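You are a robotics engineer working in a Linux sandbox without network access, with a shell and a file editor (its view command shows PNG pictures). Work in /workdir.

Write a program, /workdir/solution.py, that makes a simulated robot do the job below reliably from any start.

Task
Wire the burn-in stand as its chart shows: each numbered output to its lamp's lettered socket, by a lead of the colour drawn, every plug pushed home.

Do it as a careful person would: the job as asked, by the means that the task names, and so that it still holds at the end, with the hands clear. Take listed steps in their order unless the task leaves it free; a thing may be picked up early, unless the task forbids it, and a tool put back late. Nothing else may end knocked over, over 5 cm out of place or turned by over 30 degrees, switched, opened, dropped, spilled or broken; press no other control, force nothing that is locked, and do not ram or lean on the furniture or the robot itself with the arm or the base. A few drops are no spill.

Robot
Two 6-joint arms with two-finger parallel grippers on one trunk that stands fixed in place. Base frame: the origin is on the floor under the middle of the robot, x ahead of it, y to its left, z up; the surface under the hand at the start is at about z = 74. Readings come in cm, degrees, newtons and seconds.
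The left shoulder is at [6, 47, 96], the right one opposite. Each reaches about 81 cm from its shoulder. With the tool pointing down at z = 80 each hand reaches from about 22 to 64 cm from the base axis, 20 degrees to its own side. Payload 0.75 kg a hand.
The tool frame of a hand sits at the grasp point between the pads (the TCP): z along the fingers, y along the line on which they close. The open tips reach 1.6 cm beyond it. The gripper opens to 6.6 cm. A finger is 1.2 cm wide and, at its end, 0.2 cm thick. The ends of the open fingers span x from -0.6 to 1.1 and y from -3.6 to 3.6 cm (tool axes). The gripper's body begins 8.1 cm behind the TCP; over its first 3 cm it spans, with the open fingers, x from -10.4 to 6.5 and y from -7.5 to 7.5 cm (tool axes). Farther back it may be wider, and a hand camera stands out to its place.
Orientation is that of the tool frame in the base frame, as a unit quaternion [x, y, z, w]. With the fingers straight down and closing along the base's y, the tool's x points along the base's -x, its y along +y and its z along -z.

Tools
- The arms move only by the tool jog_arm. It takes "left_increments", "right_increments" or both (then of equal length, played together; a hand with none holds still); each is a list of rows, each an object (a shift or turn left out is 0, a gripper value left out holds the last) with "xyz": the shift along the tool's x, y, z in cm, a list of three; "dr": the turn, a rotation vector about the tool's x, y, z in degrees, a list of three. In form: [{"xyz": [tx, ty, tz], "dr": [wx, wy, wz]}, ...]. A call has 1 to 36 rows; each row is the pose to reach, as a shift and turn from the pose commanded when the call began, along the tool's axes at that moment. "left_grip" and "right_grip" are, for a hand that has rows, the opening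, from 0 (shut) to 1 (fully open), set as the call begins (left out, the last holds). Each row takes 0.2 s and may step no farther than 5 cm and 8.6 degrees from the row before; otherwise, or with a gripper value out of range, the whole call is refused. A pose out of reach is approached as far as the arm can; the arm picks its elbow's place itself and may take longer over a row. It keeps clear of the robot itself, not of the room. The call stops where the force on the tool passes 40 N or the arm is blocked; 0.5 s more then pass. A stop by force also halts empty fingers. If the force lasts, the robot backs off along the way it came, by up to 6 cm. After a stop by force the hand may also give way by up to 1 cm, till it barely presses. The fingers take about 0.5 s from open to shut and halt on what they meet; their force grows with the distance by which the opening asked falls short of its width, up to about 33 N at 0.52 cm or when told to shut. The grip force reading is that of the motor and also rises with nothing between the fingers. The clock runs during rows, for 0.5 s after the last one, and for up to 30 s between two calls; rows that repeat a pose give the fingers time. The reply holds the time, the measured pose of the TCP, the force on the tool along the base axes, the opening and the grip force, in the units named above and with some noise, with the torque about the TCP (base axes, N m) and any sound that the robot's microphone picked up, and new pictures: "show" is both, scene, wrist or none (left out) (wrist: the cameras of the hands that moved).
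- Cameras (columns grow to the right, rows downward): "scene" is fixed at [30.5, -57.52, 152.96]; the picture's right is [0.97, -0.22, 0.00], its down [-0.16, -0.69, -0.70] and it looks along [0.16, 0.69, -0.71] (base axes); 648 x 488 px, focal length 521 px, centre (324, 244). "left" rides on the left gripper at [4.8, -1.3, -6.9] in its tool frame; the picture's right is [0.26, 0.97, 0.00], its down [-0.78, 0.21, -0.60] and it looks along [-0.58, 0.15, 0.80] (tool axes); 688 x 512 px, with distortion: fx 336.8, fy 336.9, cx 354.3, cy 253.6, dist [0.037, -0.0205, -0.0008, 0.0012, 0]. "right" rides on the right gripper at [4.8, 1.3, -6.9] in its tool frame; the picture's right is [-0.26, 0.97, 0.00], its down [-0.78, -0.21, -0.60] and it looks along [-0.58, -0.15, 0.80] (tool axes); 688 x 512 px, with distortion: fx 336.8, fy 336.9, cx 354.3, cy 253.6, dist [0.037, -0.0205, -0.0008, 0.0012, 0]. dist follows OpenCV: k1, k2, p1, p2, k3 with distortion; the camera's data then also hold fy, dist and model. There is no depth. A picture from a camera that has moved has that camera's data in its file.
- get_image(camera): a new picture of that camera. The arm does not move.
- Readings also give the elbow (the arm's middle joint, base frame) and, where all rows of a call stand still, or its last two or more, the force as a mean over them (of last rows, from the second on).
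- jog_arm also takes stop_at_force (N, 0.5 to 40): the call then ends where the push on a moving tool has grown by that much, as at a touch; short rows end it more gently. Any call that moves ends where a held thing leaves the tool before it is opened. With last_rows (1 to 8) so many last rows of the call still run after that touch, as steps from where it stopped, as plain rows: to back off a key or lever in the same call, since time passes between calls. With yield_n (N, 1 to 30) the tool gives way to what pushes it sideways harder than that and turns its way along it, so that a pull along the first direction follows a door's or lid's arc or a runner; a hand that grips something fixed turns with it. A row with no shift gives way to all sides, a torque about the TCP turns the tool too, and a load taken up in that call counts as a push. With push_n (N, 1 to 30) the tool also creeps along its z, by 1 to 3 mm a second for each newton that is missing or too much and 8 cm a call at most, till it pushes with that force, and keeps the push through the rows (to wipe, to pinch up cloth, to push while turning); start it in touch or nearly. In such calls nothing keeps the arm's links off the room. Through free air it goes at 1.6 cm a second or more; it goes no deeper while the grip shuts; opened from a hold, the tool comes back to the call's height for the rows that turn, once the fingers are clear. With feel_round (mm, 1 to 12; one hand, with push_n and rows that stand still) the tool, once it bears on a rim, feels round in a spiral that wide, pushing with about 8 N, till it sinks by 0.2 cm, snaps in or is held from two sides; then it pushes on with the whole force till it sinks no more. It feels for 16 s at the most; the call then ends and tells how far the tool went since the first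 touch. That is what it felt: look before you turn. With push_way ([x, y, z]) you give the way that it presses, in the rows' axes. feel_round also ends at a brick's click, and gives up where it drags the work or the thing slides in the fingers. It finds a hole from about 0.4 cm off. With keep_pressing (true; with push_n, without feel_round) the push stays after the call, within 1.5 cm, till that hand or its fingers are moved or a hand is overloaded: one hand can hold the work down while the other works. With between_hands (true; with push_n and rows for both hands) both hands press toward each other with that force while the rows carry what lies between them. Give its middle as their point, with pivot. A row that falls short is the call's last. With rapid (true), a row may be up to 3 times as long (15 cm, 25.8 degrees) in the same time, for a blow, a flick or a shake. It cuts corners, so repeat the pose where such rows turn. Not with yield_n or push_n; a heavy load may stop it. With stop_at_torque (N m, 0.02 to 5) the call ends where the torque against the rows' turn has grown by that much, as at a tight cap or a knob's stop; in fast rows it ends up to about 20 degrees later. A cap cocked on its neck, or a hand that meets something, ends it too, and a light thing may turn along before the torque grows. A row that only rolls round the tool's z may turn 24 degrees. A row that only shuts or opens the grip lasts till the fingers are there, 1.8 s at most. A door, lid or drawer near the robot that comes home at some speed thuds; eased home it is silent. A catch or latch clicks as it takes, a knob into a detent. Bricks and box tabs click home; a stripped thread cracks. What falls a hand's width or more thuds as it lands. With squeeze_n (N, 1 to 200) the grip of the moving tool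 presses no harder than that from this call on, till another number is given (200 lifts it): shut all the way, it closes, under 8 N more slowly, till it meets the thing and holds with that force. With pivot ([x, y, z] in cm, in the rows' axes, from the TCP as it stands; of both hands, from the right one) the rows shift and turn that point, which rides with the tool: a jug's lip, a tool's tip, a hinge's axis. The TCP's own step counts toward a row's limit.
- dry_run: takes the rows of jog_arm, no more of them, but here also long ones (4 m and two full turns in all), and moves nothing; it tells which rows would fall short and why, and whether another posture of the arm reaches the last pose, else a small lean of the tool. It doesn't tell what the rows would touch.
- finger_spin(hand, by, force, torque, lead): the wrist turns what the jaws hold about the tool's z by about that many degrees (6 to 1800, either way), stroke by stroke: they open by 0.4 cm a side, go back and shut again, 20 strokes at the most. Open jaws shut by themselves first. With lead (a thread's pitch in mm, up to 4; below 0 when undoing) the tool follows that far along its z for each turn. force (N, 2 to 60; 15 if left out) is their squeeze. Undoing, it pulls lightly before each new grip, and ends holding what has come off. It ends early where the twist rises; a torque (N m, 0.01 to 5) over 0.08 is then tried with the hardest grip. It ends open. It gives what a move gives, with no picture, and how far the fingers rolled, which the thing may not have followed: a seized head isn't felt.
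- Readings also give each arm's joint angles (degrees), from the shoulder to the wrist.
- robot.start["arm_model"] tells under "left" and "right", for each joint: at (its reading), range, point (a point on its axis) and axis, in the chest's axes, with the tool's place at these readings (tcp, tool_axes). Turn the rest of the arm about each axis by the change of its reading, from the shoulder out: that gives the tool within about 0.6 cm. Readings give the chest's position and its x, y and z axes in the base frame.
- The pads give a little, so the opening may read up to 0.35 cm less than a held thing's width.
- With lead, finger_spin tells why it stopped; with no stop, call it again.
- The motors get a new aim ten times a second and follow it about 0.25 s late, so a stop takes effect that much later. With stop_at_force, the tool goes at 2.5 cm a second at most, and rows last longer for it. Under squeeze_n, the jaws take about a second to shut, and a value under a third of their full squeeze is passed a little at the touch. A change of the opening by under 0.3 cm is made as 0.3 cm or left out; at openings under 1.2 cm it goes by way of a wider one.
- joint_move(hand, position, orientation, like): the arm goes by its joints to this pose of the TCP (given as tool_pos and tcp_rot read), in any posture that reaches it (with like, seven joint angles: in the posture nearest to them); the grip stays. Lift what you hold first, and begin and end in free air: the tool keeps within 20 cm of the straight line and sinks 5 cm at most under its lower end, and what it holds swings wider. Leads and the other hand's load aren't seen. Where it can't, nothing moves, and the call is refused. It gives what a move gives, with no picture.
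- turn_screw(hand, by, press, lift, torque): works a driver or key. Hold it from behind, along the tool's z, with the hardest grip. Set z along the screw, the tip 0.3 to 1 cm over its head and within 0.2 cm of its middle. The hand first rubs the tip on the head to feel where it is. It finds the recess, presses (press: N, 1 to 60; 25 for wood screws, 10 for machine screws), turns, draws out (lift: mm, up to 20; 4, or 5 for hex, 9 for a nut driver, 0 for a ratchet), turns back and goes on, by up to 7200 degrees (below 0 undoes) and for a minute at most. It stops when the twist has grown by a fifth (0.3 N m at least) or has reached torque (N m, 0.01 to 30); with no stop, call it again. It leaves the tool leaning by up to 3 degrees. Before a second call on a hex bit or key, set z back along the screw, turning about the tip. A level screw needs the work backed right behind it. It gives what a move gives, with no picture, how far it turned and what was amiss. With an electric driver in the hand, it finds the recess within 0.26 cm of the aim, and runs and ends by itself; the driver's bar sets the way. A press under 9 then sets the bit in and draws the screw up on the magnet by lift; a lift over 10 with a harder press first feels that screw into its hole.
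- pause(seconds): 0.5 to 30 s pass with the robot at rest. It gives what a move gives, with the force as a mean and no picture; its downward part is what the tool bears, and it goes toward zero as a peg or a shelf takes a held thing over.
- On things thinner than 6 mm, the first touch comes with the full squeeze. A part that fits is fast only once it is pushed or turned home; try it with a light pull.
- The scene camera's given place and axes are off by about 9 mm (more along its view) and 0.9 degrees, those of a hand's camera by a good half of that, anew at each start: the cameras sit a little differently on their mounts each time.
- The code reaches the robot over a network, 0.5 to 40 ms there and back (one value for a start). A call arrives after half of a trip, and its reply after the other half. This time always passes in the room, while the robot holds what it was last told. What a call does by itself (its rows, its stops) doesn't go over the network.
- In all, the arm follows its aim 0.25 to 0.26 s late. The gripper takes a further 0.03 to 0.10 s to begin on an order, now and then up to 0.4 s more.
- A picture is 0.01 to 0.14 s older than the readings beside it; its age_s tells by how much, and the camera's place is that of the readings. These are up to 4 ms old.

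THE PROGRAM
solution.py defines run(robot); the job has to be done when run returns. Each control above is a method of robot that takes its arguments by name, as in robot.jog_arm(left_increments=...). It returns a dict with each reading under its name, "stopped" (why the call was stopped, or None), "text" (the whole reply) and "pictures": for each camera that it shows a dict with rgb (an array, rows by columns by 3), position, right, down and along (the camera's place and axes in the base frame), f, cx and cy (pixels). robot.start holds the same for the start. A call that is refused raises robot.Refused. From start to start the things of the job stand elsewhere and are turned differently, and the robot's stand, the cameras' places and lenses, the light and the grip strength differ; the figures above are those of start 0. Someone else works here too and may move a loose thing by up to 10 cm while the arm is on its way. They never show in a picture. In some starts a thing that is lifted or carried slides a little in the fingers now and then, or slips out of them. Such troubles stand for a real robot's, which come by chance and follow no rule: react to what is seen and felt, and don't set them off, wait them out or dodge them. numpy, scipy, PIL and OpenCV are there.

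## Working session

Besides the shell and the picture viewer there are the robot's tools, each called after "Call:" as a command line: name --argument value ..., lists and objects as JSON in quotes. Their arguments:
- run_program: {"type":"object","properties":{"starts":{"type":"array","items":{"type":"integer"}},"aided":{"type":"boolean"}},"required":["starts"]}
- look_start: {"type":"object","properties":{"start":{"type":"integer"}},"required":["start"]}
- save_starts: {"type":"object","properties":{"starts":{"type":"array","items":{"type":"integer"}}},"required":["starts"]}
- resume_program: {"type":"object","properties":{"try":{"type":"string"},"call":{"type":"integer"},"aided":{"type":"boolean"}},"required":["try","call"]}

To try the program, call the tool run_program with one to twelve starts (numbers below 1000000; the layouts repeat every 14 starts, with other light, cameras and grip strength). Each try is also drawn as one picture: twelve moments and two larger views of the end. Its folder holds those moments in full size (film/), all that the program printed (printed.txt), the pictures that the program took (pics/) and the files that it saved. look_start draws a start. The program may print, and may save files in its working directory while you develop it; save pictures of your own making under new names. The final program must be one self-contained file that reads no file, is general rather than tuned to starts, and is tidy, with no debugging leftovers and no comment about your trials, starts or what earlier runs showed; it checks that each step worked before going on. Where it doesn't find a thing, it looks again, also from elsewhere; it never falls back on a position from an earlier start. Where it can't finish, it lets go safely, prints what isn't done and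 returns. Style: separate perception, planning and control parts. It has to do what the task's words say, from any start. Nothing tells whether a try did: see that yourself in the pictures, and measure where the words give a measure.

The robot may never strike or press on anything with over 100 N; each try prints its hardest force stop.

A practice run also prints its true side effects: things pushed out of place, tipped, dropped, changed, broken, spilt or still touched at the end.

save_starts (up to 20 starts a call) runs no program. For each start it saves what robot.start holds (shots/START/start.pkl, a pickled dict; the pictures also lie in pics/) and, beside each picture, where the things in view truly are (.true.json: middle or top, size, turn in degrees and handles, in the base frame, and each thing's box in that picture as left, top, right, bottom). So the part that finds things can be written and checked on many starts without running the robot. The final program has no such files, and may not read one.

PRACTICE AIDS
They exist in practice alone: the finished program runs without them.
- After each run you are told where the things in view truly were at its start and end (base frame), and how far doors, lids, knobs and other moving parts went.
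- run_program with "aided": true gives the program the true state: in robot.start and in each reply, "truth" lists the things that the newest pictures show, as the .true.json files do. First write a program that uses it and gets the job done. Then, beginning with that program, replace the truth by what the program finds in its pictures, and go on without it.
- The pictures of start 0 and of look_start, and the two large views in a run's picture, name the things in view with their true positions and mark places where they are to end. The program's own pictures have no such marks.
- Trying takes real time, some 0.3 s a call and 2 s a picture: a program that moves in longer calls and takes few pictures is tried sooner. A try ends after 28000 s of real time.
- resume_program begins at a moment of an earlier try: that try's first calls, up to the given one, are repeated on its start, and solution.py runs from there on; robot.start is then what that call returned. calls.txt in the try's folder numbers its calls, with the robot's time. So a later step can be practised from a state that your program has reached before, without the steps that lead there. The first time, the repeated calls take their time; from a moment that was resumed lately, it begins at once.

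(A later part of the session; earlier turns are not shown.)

```bash
cd /workdir && ls && wc -l src/* && cat src/a_geom.py src/b_calib.py
```

```text
__pycache__
an1.py
an10.py
an11.py
an12.py
an13.py
an14.py
an2.py
an3.py
an4.py
an5.py
an6.py
an7.py
an8.py
an9.py
base.py
build.py
exp1.py
exp2.py
exp3.py
exp4.py
exp5.py
exp6.py
lib.py
mont.py
old
pics
runs
short.sh
shots
solution.py
src
start0
tmp
tools.py
  216 src/a_geom.py
  259 src/b_calib.py
  357 src/c_leads.py
  369 src/d_plan.py
   27 src/dev.py
  183 src/e_arm.py
  328 src/f_job.py
 1739 total
"""Wires the burn-in stand as its chart shows.

Units are cm, degrees and newtons; poses are 4 x 4 matrices in the base frame.
The file has five parts: geometry, perception, planning, control and the job.
"""
import itertools
from collections import Counter
from contextlib import suppress

import cv2
import numpy as np
from scipy import ndimage
from scipy.optimize import least_squares, linear_sum_assignment
from scipy.spatial.transform import Rotation

SIDES = {"left": 1, "right": -1}

# The stand, in its own frame: x into the sockets, y to the left, z up, origin amid the outputs.
COLUMNS = 8
COLUMN_PITCH = 9.0
ROW_STEP = np.array([6.0, 0.0, 5.8])
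OUTPUT_HEIGHT = 3.0
SOCKET_BORE = 0.7
STAND_HALF_WIDTH = 38.5
FACE_ABOVE_SOCKET = 3.2
# Steps of the stand's side profile: from this x on, it is this high.
STAND_PROFILE = ((0.0, 2.8), (6.0, 9.0), (9.8, 17.0), (20.0, 45.0))

# The chart: a point amid its lower part, its backward tilt, and where its lines start, bend and end.
CHART_ORIGIN = np.array([21.3, 0.0, 22.0])
CHART_TILT = 20.0
CHART_PITCH = 6.72
CHART_HEIGHTS = (2.4, 3.5, 10.7, 11.9)

# A plug, in its own frame: origin amid the square body, x toward the pin, z up.
COLOURS = ("red", "yellow")
BODY_HALF = np.array([1.3, 0.65, 0.65])
BODY_BEVEL = 0.2
PIN_TIP = 2.3
BOOT_END = -2.3
CORD_LENGTH = 29.6
CORD_RADIUS = 0.22

# Corners of a finger's end in the tool frame, y counted from the inner face.
FINGER_CORNERS = np.array([[0.92, -0.03, 1.6], [-0.13, -0.03, 1.6]])
FINGER_EDGE = np.array([[-0.13, 0, 1.6], [-3.3, 0, -5]])
FULL_OPENING = 6.6
GRIPPED_WIDTH = 1.19
# Outermost points of the rest of the hand, mirrored in y: finger roots, camera, rail and bracket.
HAND_POINTS = np.array([(x, side * y, z) for side in (-1, 1) for x, y, z in (
    (-3.3, 3, -5), (3, 3, -5), (5.7, 2.4, -7), (6.6, 2.4, -8.1), (-4, 7.5, -8.1), (3, 7.5, -8.1), (-11, 3, -9.5), (-12, 3, -11.8))])


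# ---------------------------------------------------------------- geometry

def unit(v):
    v = np.asarray(v, float)
    return v / np.linalg.norm(v, axis=-1, keepdims=True)


def turn(rotvec):
    """Rotation matrix of a rotation vector in degrees."""
    return cv2.Rodrigues(np.radians(np.asarray(rotvec, float)))[0]


def rotvec(matrix):
    return Rotation.from_matrix(matrix[:3, :3]).as_rotvec(degrees=True)


def pose(rotation=np.eye(3), position=(0, 0, 0)):
    frame = np.eye(4)
    frame[:3, :3], frame[:3, 3] = rotation, position
    return frame


def inverse(frame):
    return pose(frame[:3, :3].T, -frame[:3, :3].T @ frame[:3, 3])


def apply(frame, points):
    return np.asarray(points, float) @ frame[:3, :3].T + frame[:3, 3]


def shifted(frame, shift):
    return pose(frame[:3, :3], frame[:3, 3] + shift)


def difference(target, frame):
    """Shift and turn (base axes) that take frame to target."""
    return np.r_[target[:3, 3] - frame[:3, 3], rotvec(target[:3, :3] @ frame[:3, :3].T)]


def moved(frame, step):
    return pose(turn(step[3:]) @ frame[:3, :3], frame[:3, 3] + step[:3])


def orthonormal(matrix):
    u, _, vt = np.linalg.svd(matrix)
    return u @ vt


def wrap(angle):
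    return (angle + 180.0) % 360.0 - 180.0


def heading_of(direction):
    return np.degrees(np.arctan2(direction[1], direction[0]))


def hand_rotation(heading, lean):
    """Fingers down, then leaned forward by lean and turned to the heading."""
    return turn([0, 0, heading]) @ turn([0, -lean, 0]) @ np.diag([-1.0, 1.0, -1.0])


def plug_rotation(heading, pitch=0.0):
    return turn([0, 0, heading]) @ turn([0, -pitch, 0])


def socket_point(row, column):
    """Mouth of a socket in the stand's frame; row 0 holds the outputs, row 1 the lamps' sockets."""
    return row * ROW_STEP + np.array([0.0, ((COLUMNS - 1) / 2 - column) * COLUMN_PITCH, 0.0])


class Chain:
    """Forward and inverse kinematics of one arm."""

    def __init__(self, model, chest):
        self.used = [j for j, axis in enumerate(model["axis"]) if np.any(axis)]
        self.at = np.array(model["at"], float)[self.used]
        self.limits = np.array(model["range"], float)[self.used]
        self.axes = unit(np.array(model["axis"])[self.used]) @ chest[:3, :3].T
        self.points = apply(chest, np.array(model["point"])[self.used])
        self.tool = chest @ pose(orthonormal(np.array(model["tool_axes"]).T), model["tcp"])

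    def forward(self, angles):
        """The tool's pose, and each joint's axis and a point on it."""
        rotation, shift = np.eye(3), np.zeros(3)
        axes, points = np.empty((6, 3)), np.empty((6, 3))
        for j in range(6):
            axes[j], points[j] = rotation @ self.axes[j], rotation @ self.points[j] + shift
            rotation = rotation @ turn(self.axes[j] * (angles[j] - self.at[j]))
            shift = points[j] - rotation @ self.points[j]
        return pose(rotation, shift) @ self.tool, axes, points

    def jacobian(self, angles):
        tool, axes, points = self.forward(angles)
        return tool, np.vstack([np.radians(np.cross(axes, tool[:3, 3] - points)).T, axes.T])

    def solve(self, target, seed):
        """Joint angles near seed that reach the target, or None."""
        angles = np.array(seed, float)
        for _ in range(25):
            tool, jacobian = self.jacobian(angles)
            error = difference(target, tool)
            if np.abs(error).max() < 2e-3:
                return angles
            step = np.linalg.solve(jacobian.T @ jacobian + 1e-6 * np.eye(6), jacobian.T @ error)
            angles += step * min(1.0, 20.0 / np.abs(step).max())
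        return None

    def posture(self, target):
        """The posture that reaches the target with the elbow up and the wrist bent forward, or None."""
        wrist = apply(target @ inverse(self.tool), self.points[4])
        if np.linalg.norm(wrist - self.points[1]) > np.linalg.norm(np.diff(self.points[[1, 2, 4]], axis=0), axis=1).sum():
            return None
        for bend in (60, -40):
            angles = self.solve(target, [heading_of(wrist - self.points[0]) * self.axes[0, 2], 20, 80, 0, bend, 0])
            if angles is not None and wrap(angles[4]) < 0:
                angles = self.solve(target, angles * [1, 1, 1, 1, -1, 1] + [0, 0, 0, 180, 0, 180])
            if angles is not None and self.margin(wrap(angles)) > 7:
                return wrap(angles)
        return None

    def margin(self, angles):
        """Degrees left to the nearest joint limit."""
        return min((angles - self.limits[:, 0]).min(), (self.limits[:, 1] - angles).min())


class Camera:
    """One picture with its lens and its pose (x right, y down, z along)."""

    def __init__(self, picture):
        self.rgb = np.asarray(picture["rgb"])
        self.matrix = np.array([[picture["f"], 0, picture["cx"]],
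                                [0, picture.get("fy", picture["f"]), picture["cy"]], [0, 0, 1.0]])
        self.distortion = np.array(picture.get("dist", np.zeros(5)), float)
        axes = np.column_stack([picture["right"], picture["down"], picture["along"]])
        self.read_pose = pose(orthonormal(axes), picture["position"])
        self.pose = self.read_pose

    def pixels(self, local):
        """Pixels of points in the camera's frame; points out of the lens's field give NaN."""
        depth = np.where(local[..., 2] > 0.5, local[..., 2], np.nan)
        x, y = local[..., 0] / depth, local[..., 1] / depth
        k1, k2, p1, p2, k3 = self.distortion
        r2 = x * x + y * y
        gain = np.where(r2 < 2.4, 1 + r2 * (k1 + r2 * (k2 + r2 * k3)), np.nan)
        u = x * gain + 2 * p1 * x * y + p2 * (r2 + 2 * x * x)
        v = y * gain + p1 * (r2 + 2 * y * y) + 2 * p2 * x * y
        return np.stack([u * self.matrix[0, 0] + self.matrix[0, 2],
                         v * self.matrix[1, 1] + self.matrix[1, 2]], -1)

    def project(self, points):
        return self.pixels(apply(inverse(self.pose), points))

    def local_rays(self, pixels):
        flat = cv2.undistortPoints(np.array(pixels, float).reshape(-1, 1, 2), self.matrix, self.distortion)
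        return np.column_stack([flat[:, 0], np.ones(len(flat))])

    def rays(self, pixels):
        return self.local_rays(pixels) @ self.pose[:3, :3].T

    def sample(self, image, points, outside=0):
        """Values of an image of this camera at a grid of points in space."""
        at = np.nan_to_num(self.project(points), nan=-9.0).astype(np.float32)
        return cv2.remap(image, at[..., 0], at[..., 1], cv2.INTER_LINEAR, borderValue=outside)


# ---------------------------------------------------------------- perception: stand and calibration

def find_dots(rgb):
    """Dark round spots on a light ground: rows of column, row and half-length in pixels."""
    grey = rgb.astype(np.float32).mean(2)
    disc = cv2.getStructuringElement(cv2.MORPH_ELLIPSE, (33, 33))
    ground = cv2.morphologyEx(cv2.GaussianBlur(grey, (0, 0), 0.7), cv2.MORPH_CLOSE, disc)
    dark = (grey < 0.62 * ground) & (ground > 45)
    count, labels, stats, _ = cv2.connectedComponentsWithStats(dark.astype(np.uint8))
    dots = []
    for label in range(1, count):
        x, y, w, h, area = stats[label]
        inside = min(x, y) >= 3 and x + w + 3 <= grey.shape[1] and y + h + 3 <= grey.shape[0]
        if area < 5 or max(w, h) > 40 or not inside:
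            continue
        window = np.s_[y - 2:y + h + 2, x - 2:x + w + 2]
        spot = labels[window] == label
        spread = np.linalg.eigvalsh(np.cov(np.nonzero(spot), bias=True) + np.eye(2) / 12)
        if area < 0.95 * 4 * np.pi * np.sqrt(spread.prod()) or spread[1] > 5 * spread[0]:
            continue
        weight = np.clip(0.85 - grey[window] / ground[window], 0, 1) * ndimage.binary_dilation(spot, np.ones((3, 3)))
        row, column = ndimage.center_of_mass(weight)
        dots.append((x - 2 + column, y - 2 + row, 2 * np.sqrt(spread[1])))
    return np.array(dots).reshape(-1, 3)


def match_dots(camera, dots, points, slack):
    """Pairs points with dots, for a camera whose aim may be off by slack degrees.

    Returns the indices of the points, their pixels and the camera pose that fits them, or None.
    """
    if len(dots) < 3:
        return None
    local = apply(inverse(camera.pose), points)
    expected, seen = unit(local), unit(camera.local_rays(dots[:, :2]))
    bore = 2 * dots[None, :, 2] * local[:, 2:] / camera.matrix[0, 0]
    near = expected @ seen.T > np.cos(np.radians(slack))
    pairs = np.argwhere(near & (np.abs(bore / SOCKET_BORE - 1.1) < 0.4))
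    best_score, best = 0.0, []
    for (i, j), (k, m) in itertools.combinations(pairs, 2):
        if i == k or j == m:
            continue
        a, b = expected[[i, k]], seen[[j, m]]
        aim = orthonormal(b.T @ a + np.outer(np.cross(*b), np.cross(*a)))
        if np.linalg.norm(rotvec(aim)) > slack:
            continue
        miss = np.degrees(np.linalg.norm(expected[pairs[:, 0]] @ aim.T - seen[pairs[:, 1]], axis=1))
        chosen = {pairs[n, 0]: n for n in np.argsort(-miss) if miss[n] < 1.5}
        score = sum(2 - miss[n] for n in chosen.values())
        if score > best_score:
            best_score, best = score, [pairs[n] for n in chosen.values()]
    while len(best) >= 3:
        index, pixels = [i for i, _ in best], dots[[j for _, j in best], :2]

        def residuals(step):
            error = camera.pixels(apply(inverse(moved(camera.pose, step)), points[index])) - pixels
            return np.r_[np.nan_to_num(error.ravel(), nan=99) / 0.08, step[:3] / (0.25 * slack), step[3:] / (0.5 * slack)]

        fit = least_squares(residuals, np.zeros(6), method="lm")
        error = 0.08 * np.linalg.norm(fit.fun[:-6].reshape(-1, 2), axis=1)
        if error.max() < 0.3 and np.abs(fit.fun[-6:]).max() < 2.5:
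            return index, pixels, moved(camera.pose, fit.x)
        best.pop(int(error.argmax()))
    return None


def finger_edge(grey, start, end, outward, reach):
    """The straight edge of a dark finger near the line start-end, as a line in homogeneous pixels."""
    normal = unit([start[1] - end[1], end[0] - start[0]])
    normal = normal * np.sign(normal @ outward)
    offsets = np.arange(-reach, reach + 0.1, 0.25)
    along = np.linspace(0.15, 0.85, 24)[:, None] * (end - start) + start
    grid = along[:, None] + offsets[None, :, None] * normal
    profile = ndimage.map_coordinates(grey, [grid[..., 1], grid[..., 0]], order=1, mode="nearest")
    slope = np.clip(ndimage.gaussian_filter1d(profile, 3, axis=1, order=1), 0, None)
    found = along + offsets[slope.argmax(1), None] * normal
    dx, dy, x, y = cv2.fitLine(found.astype(np.float32), cv2.DIST_L1, 0, 0.01, 0.01).ravel()
    return np.array([-dy, dx, dy * x - dx * y])


def find_finger_corners(cameras, mount, opening):
    """Pixels of the end corners of both open fingers, from pictures with changing backgrounds."""
    grey = np.max([camera.rgb for camera in cameras], 0).astype(np.float32).mean(2)
    camera = cameras[0]
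    outlines = []
    for sign in (-1, 1):
        near, far = (FINGER_CORNERS + [0, opening / 2, 0]) * [1, sign, 1]
        outline = np.array([near + [0.8, sign * 1.0, -3.0], near, far, far + [-0.6, 0, -3.0]])
        outlines.append(camera.pixels(apply(inverse(mount), outline)))
    found = []
    for outline in outlines:
        inner = outline.mean(0)
        normals = []
        for a, b in zip(outline, outline[1:]):
            normal = unit([a[1] - b[1], b[0] - a[0]])
            normals.append(normal * np.sign(normal @ (a - inner)))
        spots = np.concatenate([a + np.linspace(0.1, 0.9, 8)[:, None] * (b - a) for a, b in zip(outline, outline[1:])])
        across = np.repeat(normals, 8, axis=0)
        shifts = np.mgrid[-45:46:1.5, -45:46:1.5].reshape(2, -1).T
        sides = [ndimage.map_coordinates(grey, np.moveaxis((spots + side * across)[None] + shifts[:, None], -1, 0)[::-1],
                                         order=1, mode="nearest") for side in (3, -3)]
        outline = outline + shifts[np.mean(np.log(sides[0] + 5) - np.log(sides[1] + 5), 1).argmax()]
        lines = [finger_edge(grey, a, b, normal, 9) for a, b, normal in zip(outline, outline[1:], normals)]
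        for first, second in zip(lines, lines[1:]):
            corner = np.cross(first, second)
            found.append(corner[:2] / corner[2])
    return np.array(found)


class Calibration:
    """The stand's place and each arm's joint and camera offsets, fitted to all sightings of sockets."""

    ARM_SPREAD = np.r_[1.0, 1.0, 1.0, 3.0, 3.0, 5.0, [0.4] * 3, [0.5] * 3, [0.1] * 3]

    def __init__(self):
        self.place = None
        self.errors = {side: np.zeros(15) for side in SIDES}
        self.sightings = {side: [] for side in SIDES}
        self.fingers = {}
        self.middle = 0.0

    @staticmethod
    def stand_pose(place):
        return pose(turn([0, 0, place[3]]), place[:3])

    @property
    def stand(self):
        return self.stand_pose(self.place)

    @property
    def table(self):
        return self.place[2] - OUTPUT_HEIGHT

    def socket(self, row, column):
        return apply(self.stand, socket_point(row, column))

    def offsets(self, side):
        return self.errors[side][:6]

    @staticmethod
    def true_poses(errors, axes, points, read_poses):
        """True camera poses for a stack of readings."""
        frames = read_poses @ pose(turn(errors[9:12]), errors[6:9])
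        for j in reversed(range(6)):
            joint = np.tile(np.eye(4), (len(frames), 1, 1))
            joint[:, :3, :3] = Rotation.from_rotvec(axes[:, j] * errors[j], degrees=True).as_matrix()
            joint[:, :3, 3] = points[:, j] - np.einsum("nij,nj->ni", joint[:, :3, :3], points[:, j])
            frames = joint @ frames
        return frames

    def aim(self, view):
        """Sets the pose of a hand's picture to the best estimate."""
        view.pose = self.true_poses(self.errors[view.side], view.axes[None], view.points[None], view.read_pose[None])[0]

    def mount(self, view):
        """The true pose of a hand's camera in the tool frame."""
        return self.true_mount(self.errors[view.side], view)

    @staticmethod
    def true_mount(errors, view):
        return shifted(view.read_mount @ pose(turn(errors[9:12]), errors[6:9]), -errors[12:])

    def finger_shift(self, side):
        """Where the fingers' frame lies in the tool frame of the arm's model."""
        return pose(position=self.errors[side][12:])

    def search(self, view, table):
        """First guess of the stand's place, up to whole columns; True if the socket rows were seen."""
        dots = find_dots(view.rgb)
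        lattice = np.array([socket_point(row, column) for row in (0, 1) for column in range(-6, COLUMNS + 6)])
        best = None
        for x, y in itertools.product(np.arange(44.0, 62.0, 3.0), np.arange(0.0, COLUMN_PITCH, 3.0)):
            place = np.array([x, y, table + OUTPUT_HEIGHT, 0.0])
            match = match_dots(view, dots, lattice + place[:3], 12.0)
            if match is None or min(np.bincount(np.array(match[0]) * 2 // len(lattice), minlength=2)) < 2:
                continue
            step = difference(match[2], view.pose)
            rank = (len(match[0]), -np.linalg.norm(step[:3]))
            if best is None or rank > best[0]:
                best = rank, place - np.r_[step[:2], 0, 0]
        if best is not None and best[0][0] >= 5:
            self.place = best[1]
        return self.place is not None

    def add(self, view, slack, spare_columns=0):
        """Takes in the sockets that a picture shows; returns how many."""
        self.aim(view)
        names = [(row, column) for row in (0, 1) for column in range(-spare_columns, COLUMNS + spare_columns)]
        points = np.array([socket_point(*name) for name in names])
        match = match_dots(view, find_dots(view.rgb), apply(self.stand, points), slack)
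        if match is None or (slack > 3 and len(match[0]) < 4):
            return 0
        self.sightings[view.side].append((view, np.array(names)[match[0]], match[1]))
        return len(match[0])

    def columns_seen(self):
        return sorted({int(column) for side in SIDES for _, names, _ in self.sightings[side] for _, column in names})

    def renumber(self, first):
        """Makes the given column the stand's first."""
        self.place[:3] = apply(self.stand, [0, -first * COLUMN_PITCH, 0])
        for side in SIDES:
            for _, names, _ in self.sightings[side]:
                names[:, 1] -= first

    def solve(self):
        data = {}
        for side, sightings in self.sightings.items():
            if sightings:
                views = [view for view, _, _ in sightings]
                data[side] = (views[0], np.array([v.axes for v in views]), np.array([v.points for v in views]),
                              np.array([v.read_pose for v in views]),
                              np.concatenate([[n] * len(s[1]) for n, s in enumerate(sightings)]),
                              np.array([socket_point(*name) for s in sightings for name in s[1]]),
                              np.concatenate([s[2] for s in sightings]))
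        start = np.concatenate([self.place] + [self.errors[side] for side in SIDES])

        def residuals(values):
            parts = [(values[:4] - start[:4]) / 5.0]
            for side, errors in zip(SIDES, values[4:].reshape(2, 15)):
                parts.append(errors / self.ARM_SPREAD)
                if side not in data:
                    continue
                lens, axes, points, read_poses, which, sockets, pixels = data[side]
                frames = self.true_poses(errors, axes, points, read_poses)[which]
                offsets = apply(self.stand_pose(values[:4]), sockets) - frames[:, :3, 3]
                parts.append((lens.pixels(np.einsum("nij,ni->nj", frames[:, :3, :3], offsets)) - pixels).ravel() / 0.6)
                if side in self.fingers:
                    view, corners, seen = self.fingers[side]
                    mount = self.true_mount(errors, view)
                    parts.append((view.pixels(apply(inverse(mount), corners)) - seen).ravel() / 0.8)
            return np.nan_to_num(np.concatenate(parts), nan=99.0)

        fit = least_squares(residuals, start, loss="soft_l1", f_scale=2.0, max_nfev=30)
        self.place = fit.x[:4]
        self.errors = dict(zip(SIDES, fit.x[4:].reshape(2, 15)))
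        return fit

    def add_fingers(self, views, opening):
        corners = np.concatenate([(FINGER_CORNERS + [0, opening / 2, 0]) * [1, sign, 1] for sign in (-1, 1)])
        self.fingers[views[0].side] = views[0], corners, find_finger_corners(views, views[0].read_mount, opening)


class HandView(Camera):
    """A picture of a hand's camera, with the arm's posture when it was taken."""

    def __init__(self, reply, side, chain):
        super().__init__(reply["pictures"][side])
        self.side = side
        self.opening = reply[side + "_width"]
        _, self.axes, self.points = chain.forward(np.array(reply[side + "_joint angles"])[chain.used])
        self.read_mount = inverse(read_tool(reply, side)) @ self.read_pose
        self.maps = colour_maps(self.rgb)


def read_tool(reply, side):
    return pose(Rotation.from_quat(reply[side + "_tcp_rot"]).as_matrix(), reply[side + "_tool_pos"])
```

```bash
cd /workdir && cat src/c_leads.py
```

```text
# ---------------------------------------------------------------- perception: plugs and cords

# A cord that is traced at a lower cost than this is beyond doubt.
SURE = 12.0


def ramp(value, low, high):
    return np.clip((value - low) / (high - low), 0, 1).astype(np.float32)


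def colour_maps(rgb):
    """Four maps from 0 to 1: red, yellow, black, and clear (not hidden by a gripper)."""
    red, green, blue = np.moveaxis(cv2.GaussianBlur(rgb.astype(np.float32), (0, 0), 0.6), 2, 0)
    total = red + green + blue + 10
    redness, yellowness = (red - green) / total, (green - blue) / total
    warm = ramp(redness + yellowness, 0.16, 0.34)
    yellow = ramp(yellowness - 0.45 * redness, 0.03, 0.09)
    black = ramp(cv2.GaussianBlur(redness, (0, 0), 1.0), -0.10, -0.05) * (1 - warm) * ramp(total, 260, 190)
    hidden = cv2.morphologyEx((black > 0.5).astype(np.uint8), cv2.MORPH_OPEN, np.ones((9, 9), np.uint8))
    clear = np.maximum(1 - cv2.dilate(hidden, np.ones((3, 3), np.uint8)), warm > 0.9)
    return np.dstack([warm * (1 - yellow), warm * yellow, black, clear]).astype(np.float32)


def evidence(views, points):
    """How well the pictures bear out red, yellow and black at points in space, and how many pictures see each."""
    flat = np.reshape(points, (-1, 3))
    grid = np.resize(flat, (-(-len(flat) // 1000), 1000, 3))
    hits, seen = np.zeros((2, len(flat), 3))
    for view in views:
        values = view.sample(view.maps, grid).reshape(-1, 4)[:len(flat)]
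        hits += values[:, :3]
        seen[:, :2] += values[:, 3:] * (1 - 0.7 * values[:, 1::-1])
        seen[:, 2] += np.maximum(values[:, 2], values[:, 3])
    share = np.clip((hits + 0.05) / (seen + 0.15), 0, 1)
    return share.reshape(np.shape(points)), seen[:, :2].max(1).reshape(np.shape(points)[:-1])


class Plug:
    """A plug as it was seen. A seated one has a socket and a line of the chart; the cord runs from it to its mate."""

    def __init__(self, colour, frame, quality=1.0, socket=None, line=None):
        self.colour, self.frame, self.quality, self.socket, self.line = colour, frame, quality, socket, line
        self.mate, self.cord, self.doubt = None, None, np.inf
        self.covered, self.trapped = 0, False

    @property
    def centre(self):
        return self.frame[:3, 3]

    @property
    def heading(self):
        return heading_of(self.frame[:3, 0])

    @property
    def tail(self):
        return apply(self.frame, [BOOT_END, 0, 0])


def cone(near, far):
    """Rim points of a cone along a plug's axis, between two pairs of x and radius."""
    angles = np.radians(np.arange(0, 360, 30))
    return np.array([(x, radius * np.cos(a), radius * np.sin(a)) for x, radius in (near, far) for a in angles])


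BODY_CORE = np.array(list(itertools.product((-1, 1), repeat=3))) * (BODY_HALF - BODY_BEVEL)
BOOT = cone((-BODY_HALF[0], 0.45), (BOOT_END, 0.31))
CORD_START = cone((BOOT_END, 0.33), (BOOT_END - 1.5, 0.6))


def outline_distance(view, frame, shape, pixels):
    """Signed distance of pixels from the outline of a convex shape, in cm at the shape."""
    outline = view.project(apply(frame, shape))
    if np.isnan(outline).any():
        return np.full(len(pixels), 9.0)
    outline = outline[cv2.convexHull(outline.astype(np.float32), returnPoints=False).ravel()]
    edges = np.roll(outline, -1, 0) - outline
    ways = unit(edges)
    normals = ways[:, ::-1] * [1, -1]
    beyond = pixels @ normals.T - (outline * normals).sum(1)
    along = pixels @ ways.T - (outline * ways).sum(1)
    past = along - np.clip(along, 0, (edges * ways).sum(1))
    distance = np.where(beyond.max(1) > 0, np.sqrt((beyond ** 2 + past ** 2).min(1)), beyond.max(1))
    return distance * apply(inverse(view.pose), frame[:3, 3])[2] / view.matrix[0, 0]


def body_distance(view, frame, pixels):
    """Signed distance of pixels from the part of a plug's body that its boot leaves in sight."""
    distance = outline_distance(view, frame, BODY_CORE, pixels) - BODY_BEVEL
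    if apply(inverse(frame), view.pose[:3, 3])[0] < -BODY_HALF[0]:
        distance = np.maximum(distance, -outline_distance(view, frame, BOOT, pixels))
    return distance


def body_samples(view, colour, frame, band):
    """Pixels on and around a plug's body, with their colour values and weights."""
    centre, depth = view.project(frame[:3, 3]), apply(inverse(view.pose), frame[:3, 3])[2]
    if np.isnan(centre).any() or depth < 4:
        return None
    scale = view.matrix[0, 0] / depth
    reach, stride = int((2.0 + band) * scale), max(1, int(0.07 * scale))
    pixels = np.mgrid[-reach:reach + 1:stride, -reach:reach + 1:stride].reshape(2, -1).T + centre.astype(int)
    pixels = pixels[((pixels >= 0) & (pixels < view.rgb.shape[1::-1])).all(1)]
    pixels = pixels[outline_distance(view, frame, BODY_CORE, pixels) < band]
    values = view.maps[pixels[:, 1], pixels[:, 0]]
    weights = values[:, 3] * (1 - 0.8 * values[:, 2])
    if weights.sum() < 30:
        return None
    weights[outline_distance(view, frame, BOOT, pixels) < 0.15] = 1
    weights *= (1 - values[:, 1 - colour]) * (outline_distance(view, frame, CORD_START, pixels) > 0)
    return view, pixels.astype(float), values[:, colour], weights * stride / scale


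def fit_body(views, colour, frame, spread, bands=(0.8, 0.3)):
    """Fits a plug's body to its outlines. spread: how far it may shift and turn, along and about its own axes.

    Returns the pose, how well the outlines match (0 to 1) and the area that was compared.
    """
    spread, step = np.asarray(spread, float), np.zeros(6)
    match = area = 0.0

    def placed(values):
        return frame @ pose(turn(values[3:] * spread[3:]), values[:3] * spread[:3])

    for band in bands:
        samples = [s for s in (body_samples(view, colour, placed(step), band) for view in views) if s is not None]
        if not samples:
            return frame, 0.0, 0.0
        seen, weights = (np.concatenate([s[n] for s in samples]) for n in (2, 3))

        def drawn(values):
            distance = np.concatenate([body_distance(s[0], placed(values), s[1]) for s in samples])
            return 0.5 - 0.5 * np.tanh(distance / (0.2 * band))

        def residuals(values):
            return np.r_[(drawn(values) - seen) * weights / 0.04, values]

        step = least_squares(residuals, step, xtol=1e-3, ftol=1e-3, max_nfev=15).x
        model = drawn(step)
        area = model @ weights ** 2
        match = np.minimum(model, seen) @ weights ** 2 / max(np.maximum(model, seen) @ weights ** 2, 1e-6)
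    return placed(step), match, area


def plug_likeness(views, colour, frames):
    """How much the pictures look like a plug at each pose: a body with a gap and then a cord behind it."""
    body = [(x, y, 0) for x in (-1, -0.5, 0, 0.5, 1) for y in (-0.4, 0, 0.4)]
    flanks = [(x, y, 0) for x in (-0.8, 0, 0.8) for y in (-1.15, 1.15)]
    ends = [(x, y, 0) for x in (-1.9, 1.9) for y in (-0.45, 0, 0.45)]
    cord = [(x, y, z) for x in (-2.7, -3.2) for y in (-0.25, 0, 0.25) for z in (-0.2, 0.2)]
    points = np.einsum("nij,mj->nmi", frames[:, :3, :3], body + flanks + ends + cord) + frames[:, None, :3, 3]
    share = evidence(views, points)[0][..., colour]
    body, flanks, ends, cord = np.split(share, np.cumsum([len(body), len(flanks), len(ends)]), axis=1)
    return body.mean(1) - 0.3 * flanks.mean(1) - 0.4 * ends.mean(1) - 0.3 * (1 - cord.reshape(-1, 2, 6).max(2).mean(1))


def find_plugs(views, low, high, known):
    """The plugs in a box of space whose floor is the table, besides the known ones."""
    levels = low[2] + np.array([0.7, 1.4, 2.2, 3.0, 3.8, 4.7, 5.6, 6.5, 7.6, 8.8])
    grid = np.stack(np.meshgrid(np.arange(low[0], high[0], 0.33), np.arange(low[1], high[1], 0.33), levels, indexing="ij"), -1)
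    share, seen = evidence(views, grid)
    handicap = 0.01 * (grid[..., 2] - low[2]) + 0.3 * (seen < 1.5) * (grid[..., 2] > low[2] + 2)
    tries = np.array([pose(plug_rotation(heading), [x, y, 0]) for heading in range(0, 360, 15)
                      for x in (-0.7, -0.35, 0, 0.35, 0.7) for y in (-0.7, -0.35, 0, 0.35, 0.7)])
    found = []
    for colour in range(len(COLOURS)):
        solid = ndimage.uniform_filter(share[..., colour], (3, 3, 1)) + 0.3 * ndimage.uniform_filter(share[..., colour], (7, 7, 1))
        solid -= handicap
        peaks = (solid > 0.88) & (solid == ndimage.maximum_filter(solid, (5, 5, 3)))
        for spot in grid[peaks][np.argsort(-solid[peaks])][:60]:
            if any(np.linalg.norm(spot - plug.centre) < 1.2 and plug.quality > 0.7 for plug in found + known):
                continue
            frames = pose(position=spot) @ tries
            likeness = plug_likeness(views, colour, frames)
            if likeness.max() < 0.55:
                continue
            aloft = spot[2] > low[2] + 1.6
            frame, match, area = fit_body(views, colour, frames[likeness.argmax()], [0.6, 0.6, 0.4, 5, 30 if aloft else 8, 15])
            quality = min(match, plug_likeness(views, colour, frame[None])[0])
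            if quality > 0.55 and area > 1.5:
                found.append(Plug(colour, frame, quality))
    plugs = list(known)
    for plug in sorted(found, key=lambda p: -p.quality):
        apart = all(np.linalg.norm(plug.centre - other.centre) > 1.2 for other in plugs)
        if apart and own_sightings(views, plug, plugs) >= (2 if plug.centre[2] > low[2] + 2 else 1):
            plugs.append(plug)
    return plugs[len(known):]


def own_sightings(views, plug, others):
    """In how many pictures a plug shows where none of the others does."""
    count = 0
    for view in views:
        pixel = view.project(plug.centre[None])
        if view.sample(view.maps, plug.centre[None, None])[0, 0, plug.colour] > 0.5:
            count += all(outline_distance(view, other.frame, BODY_CORE, pixel)[0] > 0 for other in others)
    return count


def trace_cord(views, plug, ends, table):
    """Follows a plug's cord by a beam search; gives for each of the other plugs the cost and the way to it."""
    stride, beam = 0.75, 250
    turns = np.radians([(a, b) for a in (-58, -38, -24, -11, 0, 11, 24, 38, 58) for b in (-28, -12, 0, 12, 28)]
                       + [(a, b) for a in (-30, 0, 30) for b in (-52, 52)])
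    bend_cost = (turns ** 2).sum(1) * 1.5
    paths = np.array([[apply(plug.frame, [BOOT_END, y, z])] for y in (-0.2, 0, 0.2) for z in (-0.3, 0, 0.3)])
    ways, costs = np.tile(-plug.frame[:3, 0], (len(paths), 1)), np.zeros(len(paths))
    best = [(np.inf, None)] * len(ends)
    for count in range(1, int((CORD_LENGTH + 3) / stride)):
        across = unit(np.cross([0.01, 0, 1], ways))
        new_ways = unit(ways[:, None] + np.tan(turns[:, :1]) * across[:, None] + np.tan(turns[:, 1:]) * np.cross(ways, across)[:, None])
        spots = paths[:, None, -1] + stride * new_ways
        height = spots[..., 2] - table
        new_costs = (costs[:, None] + bend_cost - np.log(0.1 + 0.9 * evidence(views, spots)[0][..., plug.colour])
                     + 0.01 * height + 5 * (height < -0.1)).ravel()
        spots, new_ways = spots.reshape(-1, 3), new_ways.reshape(-1, 3)
        order = np.argsort(new_costs)[:beam * 12]
        cells = np.round(np.column_stack([spots[order] / [0.35, 0.35, 0.5], new_ways[order] * 2.5])).astype(np.int64)
        kept = order[np.sort(np.unique(cells @ 1021 ** np.arange(6), return_index=True)[1])[:beam]]
        paths = np.concatenate([paths[kept // len(turns)], spots[kept, None]], 1)
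        ways, costs = new_ways[kept], new_costs[kept]
        for n, end in enumerate(ends):
            gap = end.tail - paths[:, -1]
            along = gap @ end.frame[:3, 0]
            aside = np.linalg.norm(gap - along[:, None] * end.frame[:3, 0], axis=1)
            total = (costs + (aside / 0.45) ** 2 + 4 * (1 - ways @ end.frame[:3, 0]) + 99 * ((along < 0) | (along > 2 * stride))
                     + ((count * stride + along - CORD_LENGTH) / 0.8) ** 2)
            if total.min() < best[n][0]:
                best[n] = total.min(), np.vstack([paths[total.argmin()], end.tail])
    return best


def pairings(items):
    """All ways to pair up some of the items."""
    if len(items) < 2:
        yield []
        return
    yield from pairings(items[1:])
    for n in range(1, len(items)):
        for rest in pairings(items[1:n] + items[n + 1:]):
            yield [(items[0], items[n])] + rest


def pair_plugs(views, plugs, table, counts):
    """Gives each plug the mate and the cord that best explain the pictures. counts: the plugs there are of each colour."""
    for colour, count in enumerate(counts):
        group = [plug for plug in plugs if plug.colour == colour][:count + 2]
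        links = {pair: (np.inf, None) for pair in itertools.permutations(group, 2)}
        for plug in group:
            ends = [end for end in group if end is not plug]
            if all(links[end, plug][0] > 10 for end in ends):
                links.update(zip([(plug, end) for end in ends], trace_cord(views, plug, ends, table)))
        worth = 150 if len(group) == count else 40
        gains = {(a, b): worth + 15 * (a.line is not None and a.line == b.line) - min(links[a, b][0], links[b, a][0]) for a, b in links}
        for a, b in max(pairings(group), key=lambda pairs: sum(sorted(gains[pair] for pair in pairs)[-count // 2:])):
            if links[b, a][0] < links[a, b][0]:
                a, b = b, a
            cord = centred_cord(views, colour, links[a, b][1])
            a.mate, b.mate, a.cord, b.cord = b, a, cord, cord[::-1]
            a.doubt = b.doubt = links[a, b][0]


def centred_cord(views, colour, cord):
    """A traced cord, with each point moved to the middle of what the pictures show there."""
    ways = unit(np.gradient(cord, axis=0))
    across = unit(np.cross([0.01, 0, 1], ways))
    steps = np.mgrid[-0.4:0.41:0.1, -0.7:0.71:0.1].reshape(2, -1).T
    offsets = steps[:, :1] * across[:, None] + steps[:, 1:] * np.cross(ways, across)[:, None]
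    weights = evidence(views, cord[:, None] + offsets)[0][..., colour] ** 8 + 1e-9
    centres = cord + (weights[..., None] * offsets).sum(1) / weights.sum(1, keepdims=True)
    return ndimage.gaussian_filter1d(centres, 0.8, axis=0, mode="nearest")


def lead_line(plug):
    """Points along a whole lead, from this plug's pin to its mate's."""
    return np.vstack([apply(plug.frame, [[PIN_TIP, 0, 0], [0, 0, 0]]), plug.cord, apply(plug.mate.frame, [[0, 0, 0], [PIN_TIP, 0, 0]])])


def times_covered(views, plug, other):
    """At how many places the other plug's lead lies over this plug's half of its own."""
    first, second = lead_line(plug)[:len(plug.cord) // 2 + 3], lead_line(other)
    a, b = np.diff(first, axis=0)[:, None], np.diff(second, axis=0)[None]
    gap = second[None, :-1] - first[:-1, None]

    def cross(u, v):
        return u[..., 0] * v[..., 1] - u[..., 1] * v[..., 0]

    shares = np.array([cross(gap, b), cross(gap, a)]) / (cross(a, b) + 1e-9)
    count = 0
    for i, j in np.argwhere(((shares >= 0) & (shares < 1)).all(0)):
        rise = second[max(j - 3, 0):j + 5, 2].mean() - first[max(i - 3, 0):i + 5, 2].mean()
        if plug.colour != other.colour and abs(rise) < 1.2:
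            spot = first[i] + shares[0, i, j] * a[i, 0] + [0, 0, rise / 2]
            share = evidence(views, spot + np.outer([-0.2, 0, 0.2], [0, 0, 1]))[0].mean(0)
            rise = share[other.colour] - share[plug.colour]
        count += rise > 0.1
    return count


def mark_covered(views, plugs):
    """Notes for each loose plug how many loose leads lie over it, and whether one that is plugged in does."""
    leads = [plug for n, plug in enumerate(plugs) if plug.mate in plugs[n:]]
    for plug in plugs:
        for lead in leads if plug.socket is None and plug.mate is not None else ():
            if lead not in (plug, plug.mate) and times_covered(views, plug, lead):
                if lead.socket is None and lead.mate.socket is None:
                    plug.covered += 1
                else:
                    plug.trapped = True


def is_home(views, colour, home):
    """Whether the pictures agree with a plug's being at this pose in its socket."""
    frame, match, area = fit_body(views, colour, home, [0.5, 0.15, 0.15, 20, 3, 3])
    return area < 2 or (match > 0.5 and abs((inverse(home) @ frame)[0, 3]) < 0.6)


def is_miswired(plug, plugs):
    """Whether the cord of a seated plug surely leads elsewhere than the chart allows."""
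    partner = next((other for other in plugs if other.line == plug.line and other is not plug), None)
    return plug.doubt < SURE - 3 and plug.mate is not partner and (partner is not None or plug.mate.socket is not None)


def read_chart(views, stand):
    """The chart's lines as (output, lamp, colour), or None if they can't all be made out."""
    heights = np.linspace(CHART_HEIGHTS[0], CHART_HEIGHTS[-1], 30)
    places = ((COLUMNS - 1) / 2 - np.arange(COLUMNS)) * CHART_PITCH
    lines = np.zeros((COLUMNS, COLUMNS, len(heights), 3))
    share = np.interp(heights, CHART_HEIGHTS, (0, 0, 1, 1))
    lines[..., 1], lines[..., 2] = places[:, None, None] * (1 - share) + places[None, :, None] * share, heights
    best = None
    for shift in itertools.product((-1, -0.5, 0, 0.5, 1), (-0.6, -0.3, 0, 0.3, 0.6), (-0.6, 0, 0.6)):
        chart = stand @ pose(turn([0, CHART_TILT, 0]), CHART_ORIGIN + shift)
        share, seen = evidence(views, apply(chart, lines))
        scores = (share[..., :2] * np.minimum(seen, 1)[..., None]).mean(2)
        outputs, lamps = linear_sum_assignment(-scores.max(2))
        drawn = scores[outputs, lamps]
        if best is None or drawn.max(1).sum() > best[0].max(1).sum():
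            best = drawn, outputs, lamps
    drawn, outputs, lamps = best
    if drawn.max(1).min() < 0.6:
        return None
    return [(int(output), int(lamp), int(colour)) for output, lamp, colour in zip(outputs, lamps, drawn.argmax(1))]


def socket_shift(view, stand, socket):
    """How far, along the stand's face, a picture shows a socket from where it is expected; None if it isn't seen."""
    dots = find_dots(view.rgb)
    if len(dots) == 0:
        return None
    mouth, rays = apply(stand, socket_point(*socket)), view.rays(dots[:, :2])
    depths = (mouth - view.pose[:3, 3]) @ stand[:3, 0] / (rays @ stand[:3, 0])
    shifts = view.pose[:3, 3] + depths[:, None] * rays - mouth
    bores = 2 * dots[:, 2] * depths / view.matrix[0, 0]
    misses = np.linalg.norm(shifts, axis=1) + 9 * (np.abs(bores / SOCKET_BORE - 1) > 0.3)
    return shifts[misses.argmin()] if misses.min() < 0.7 else None
```

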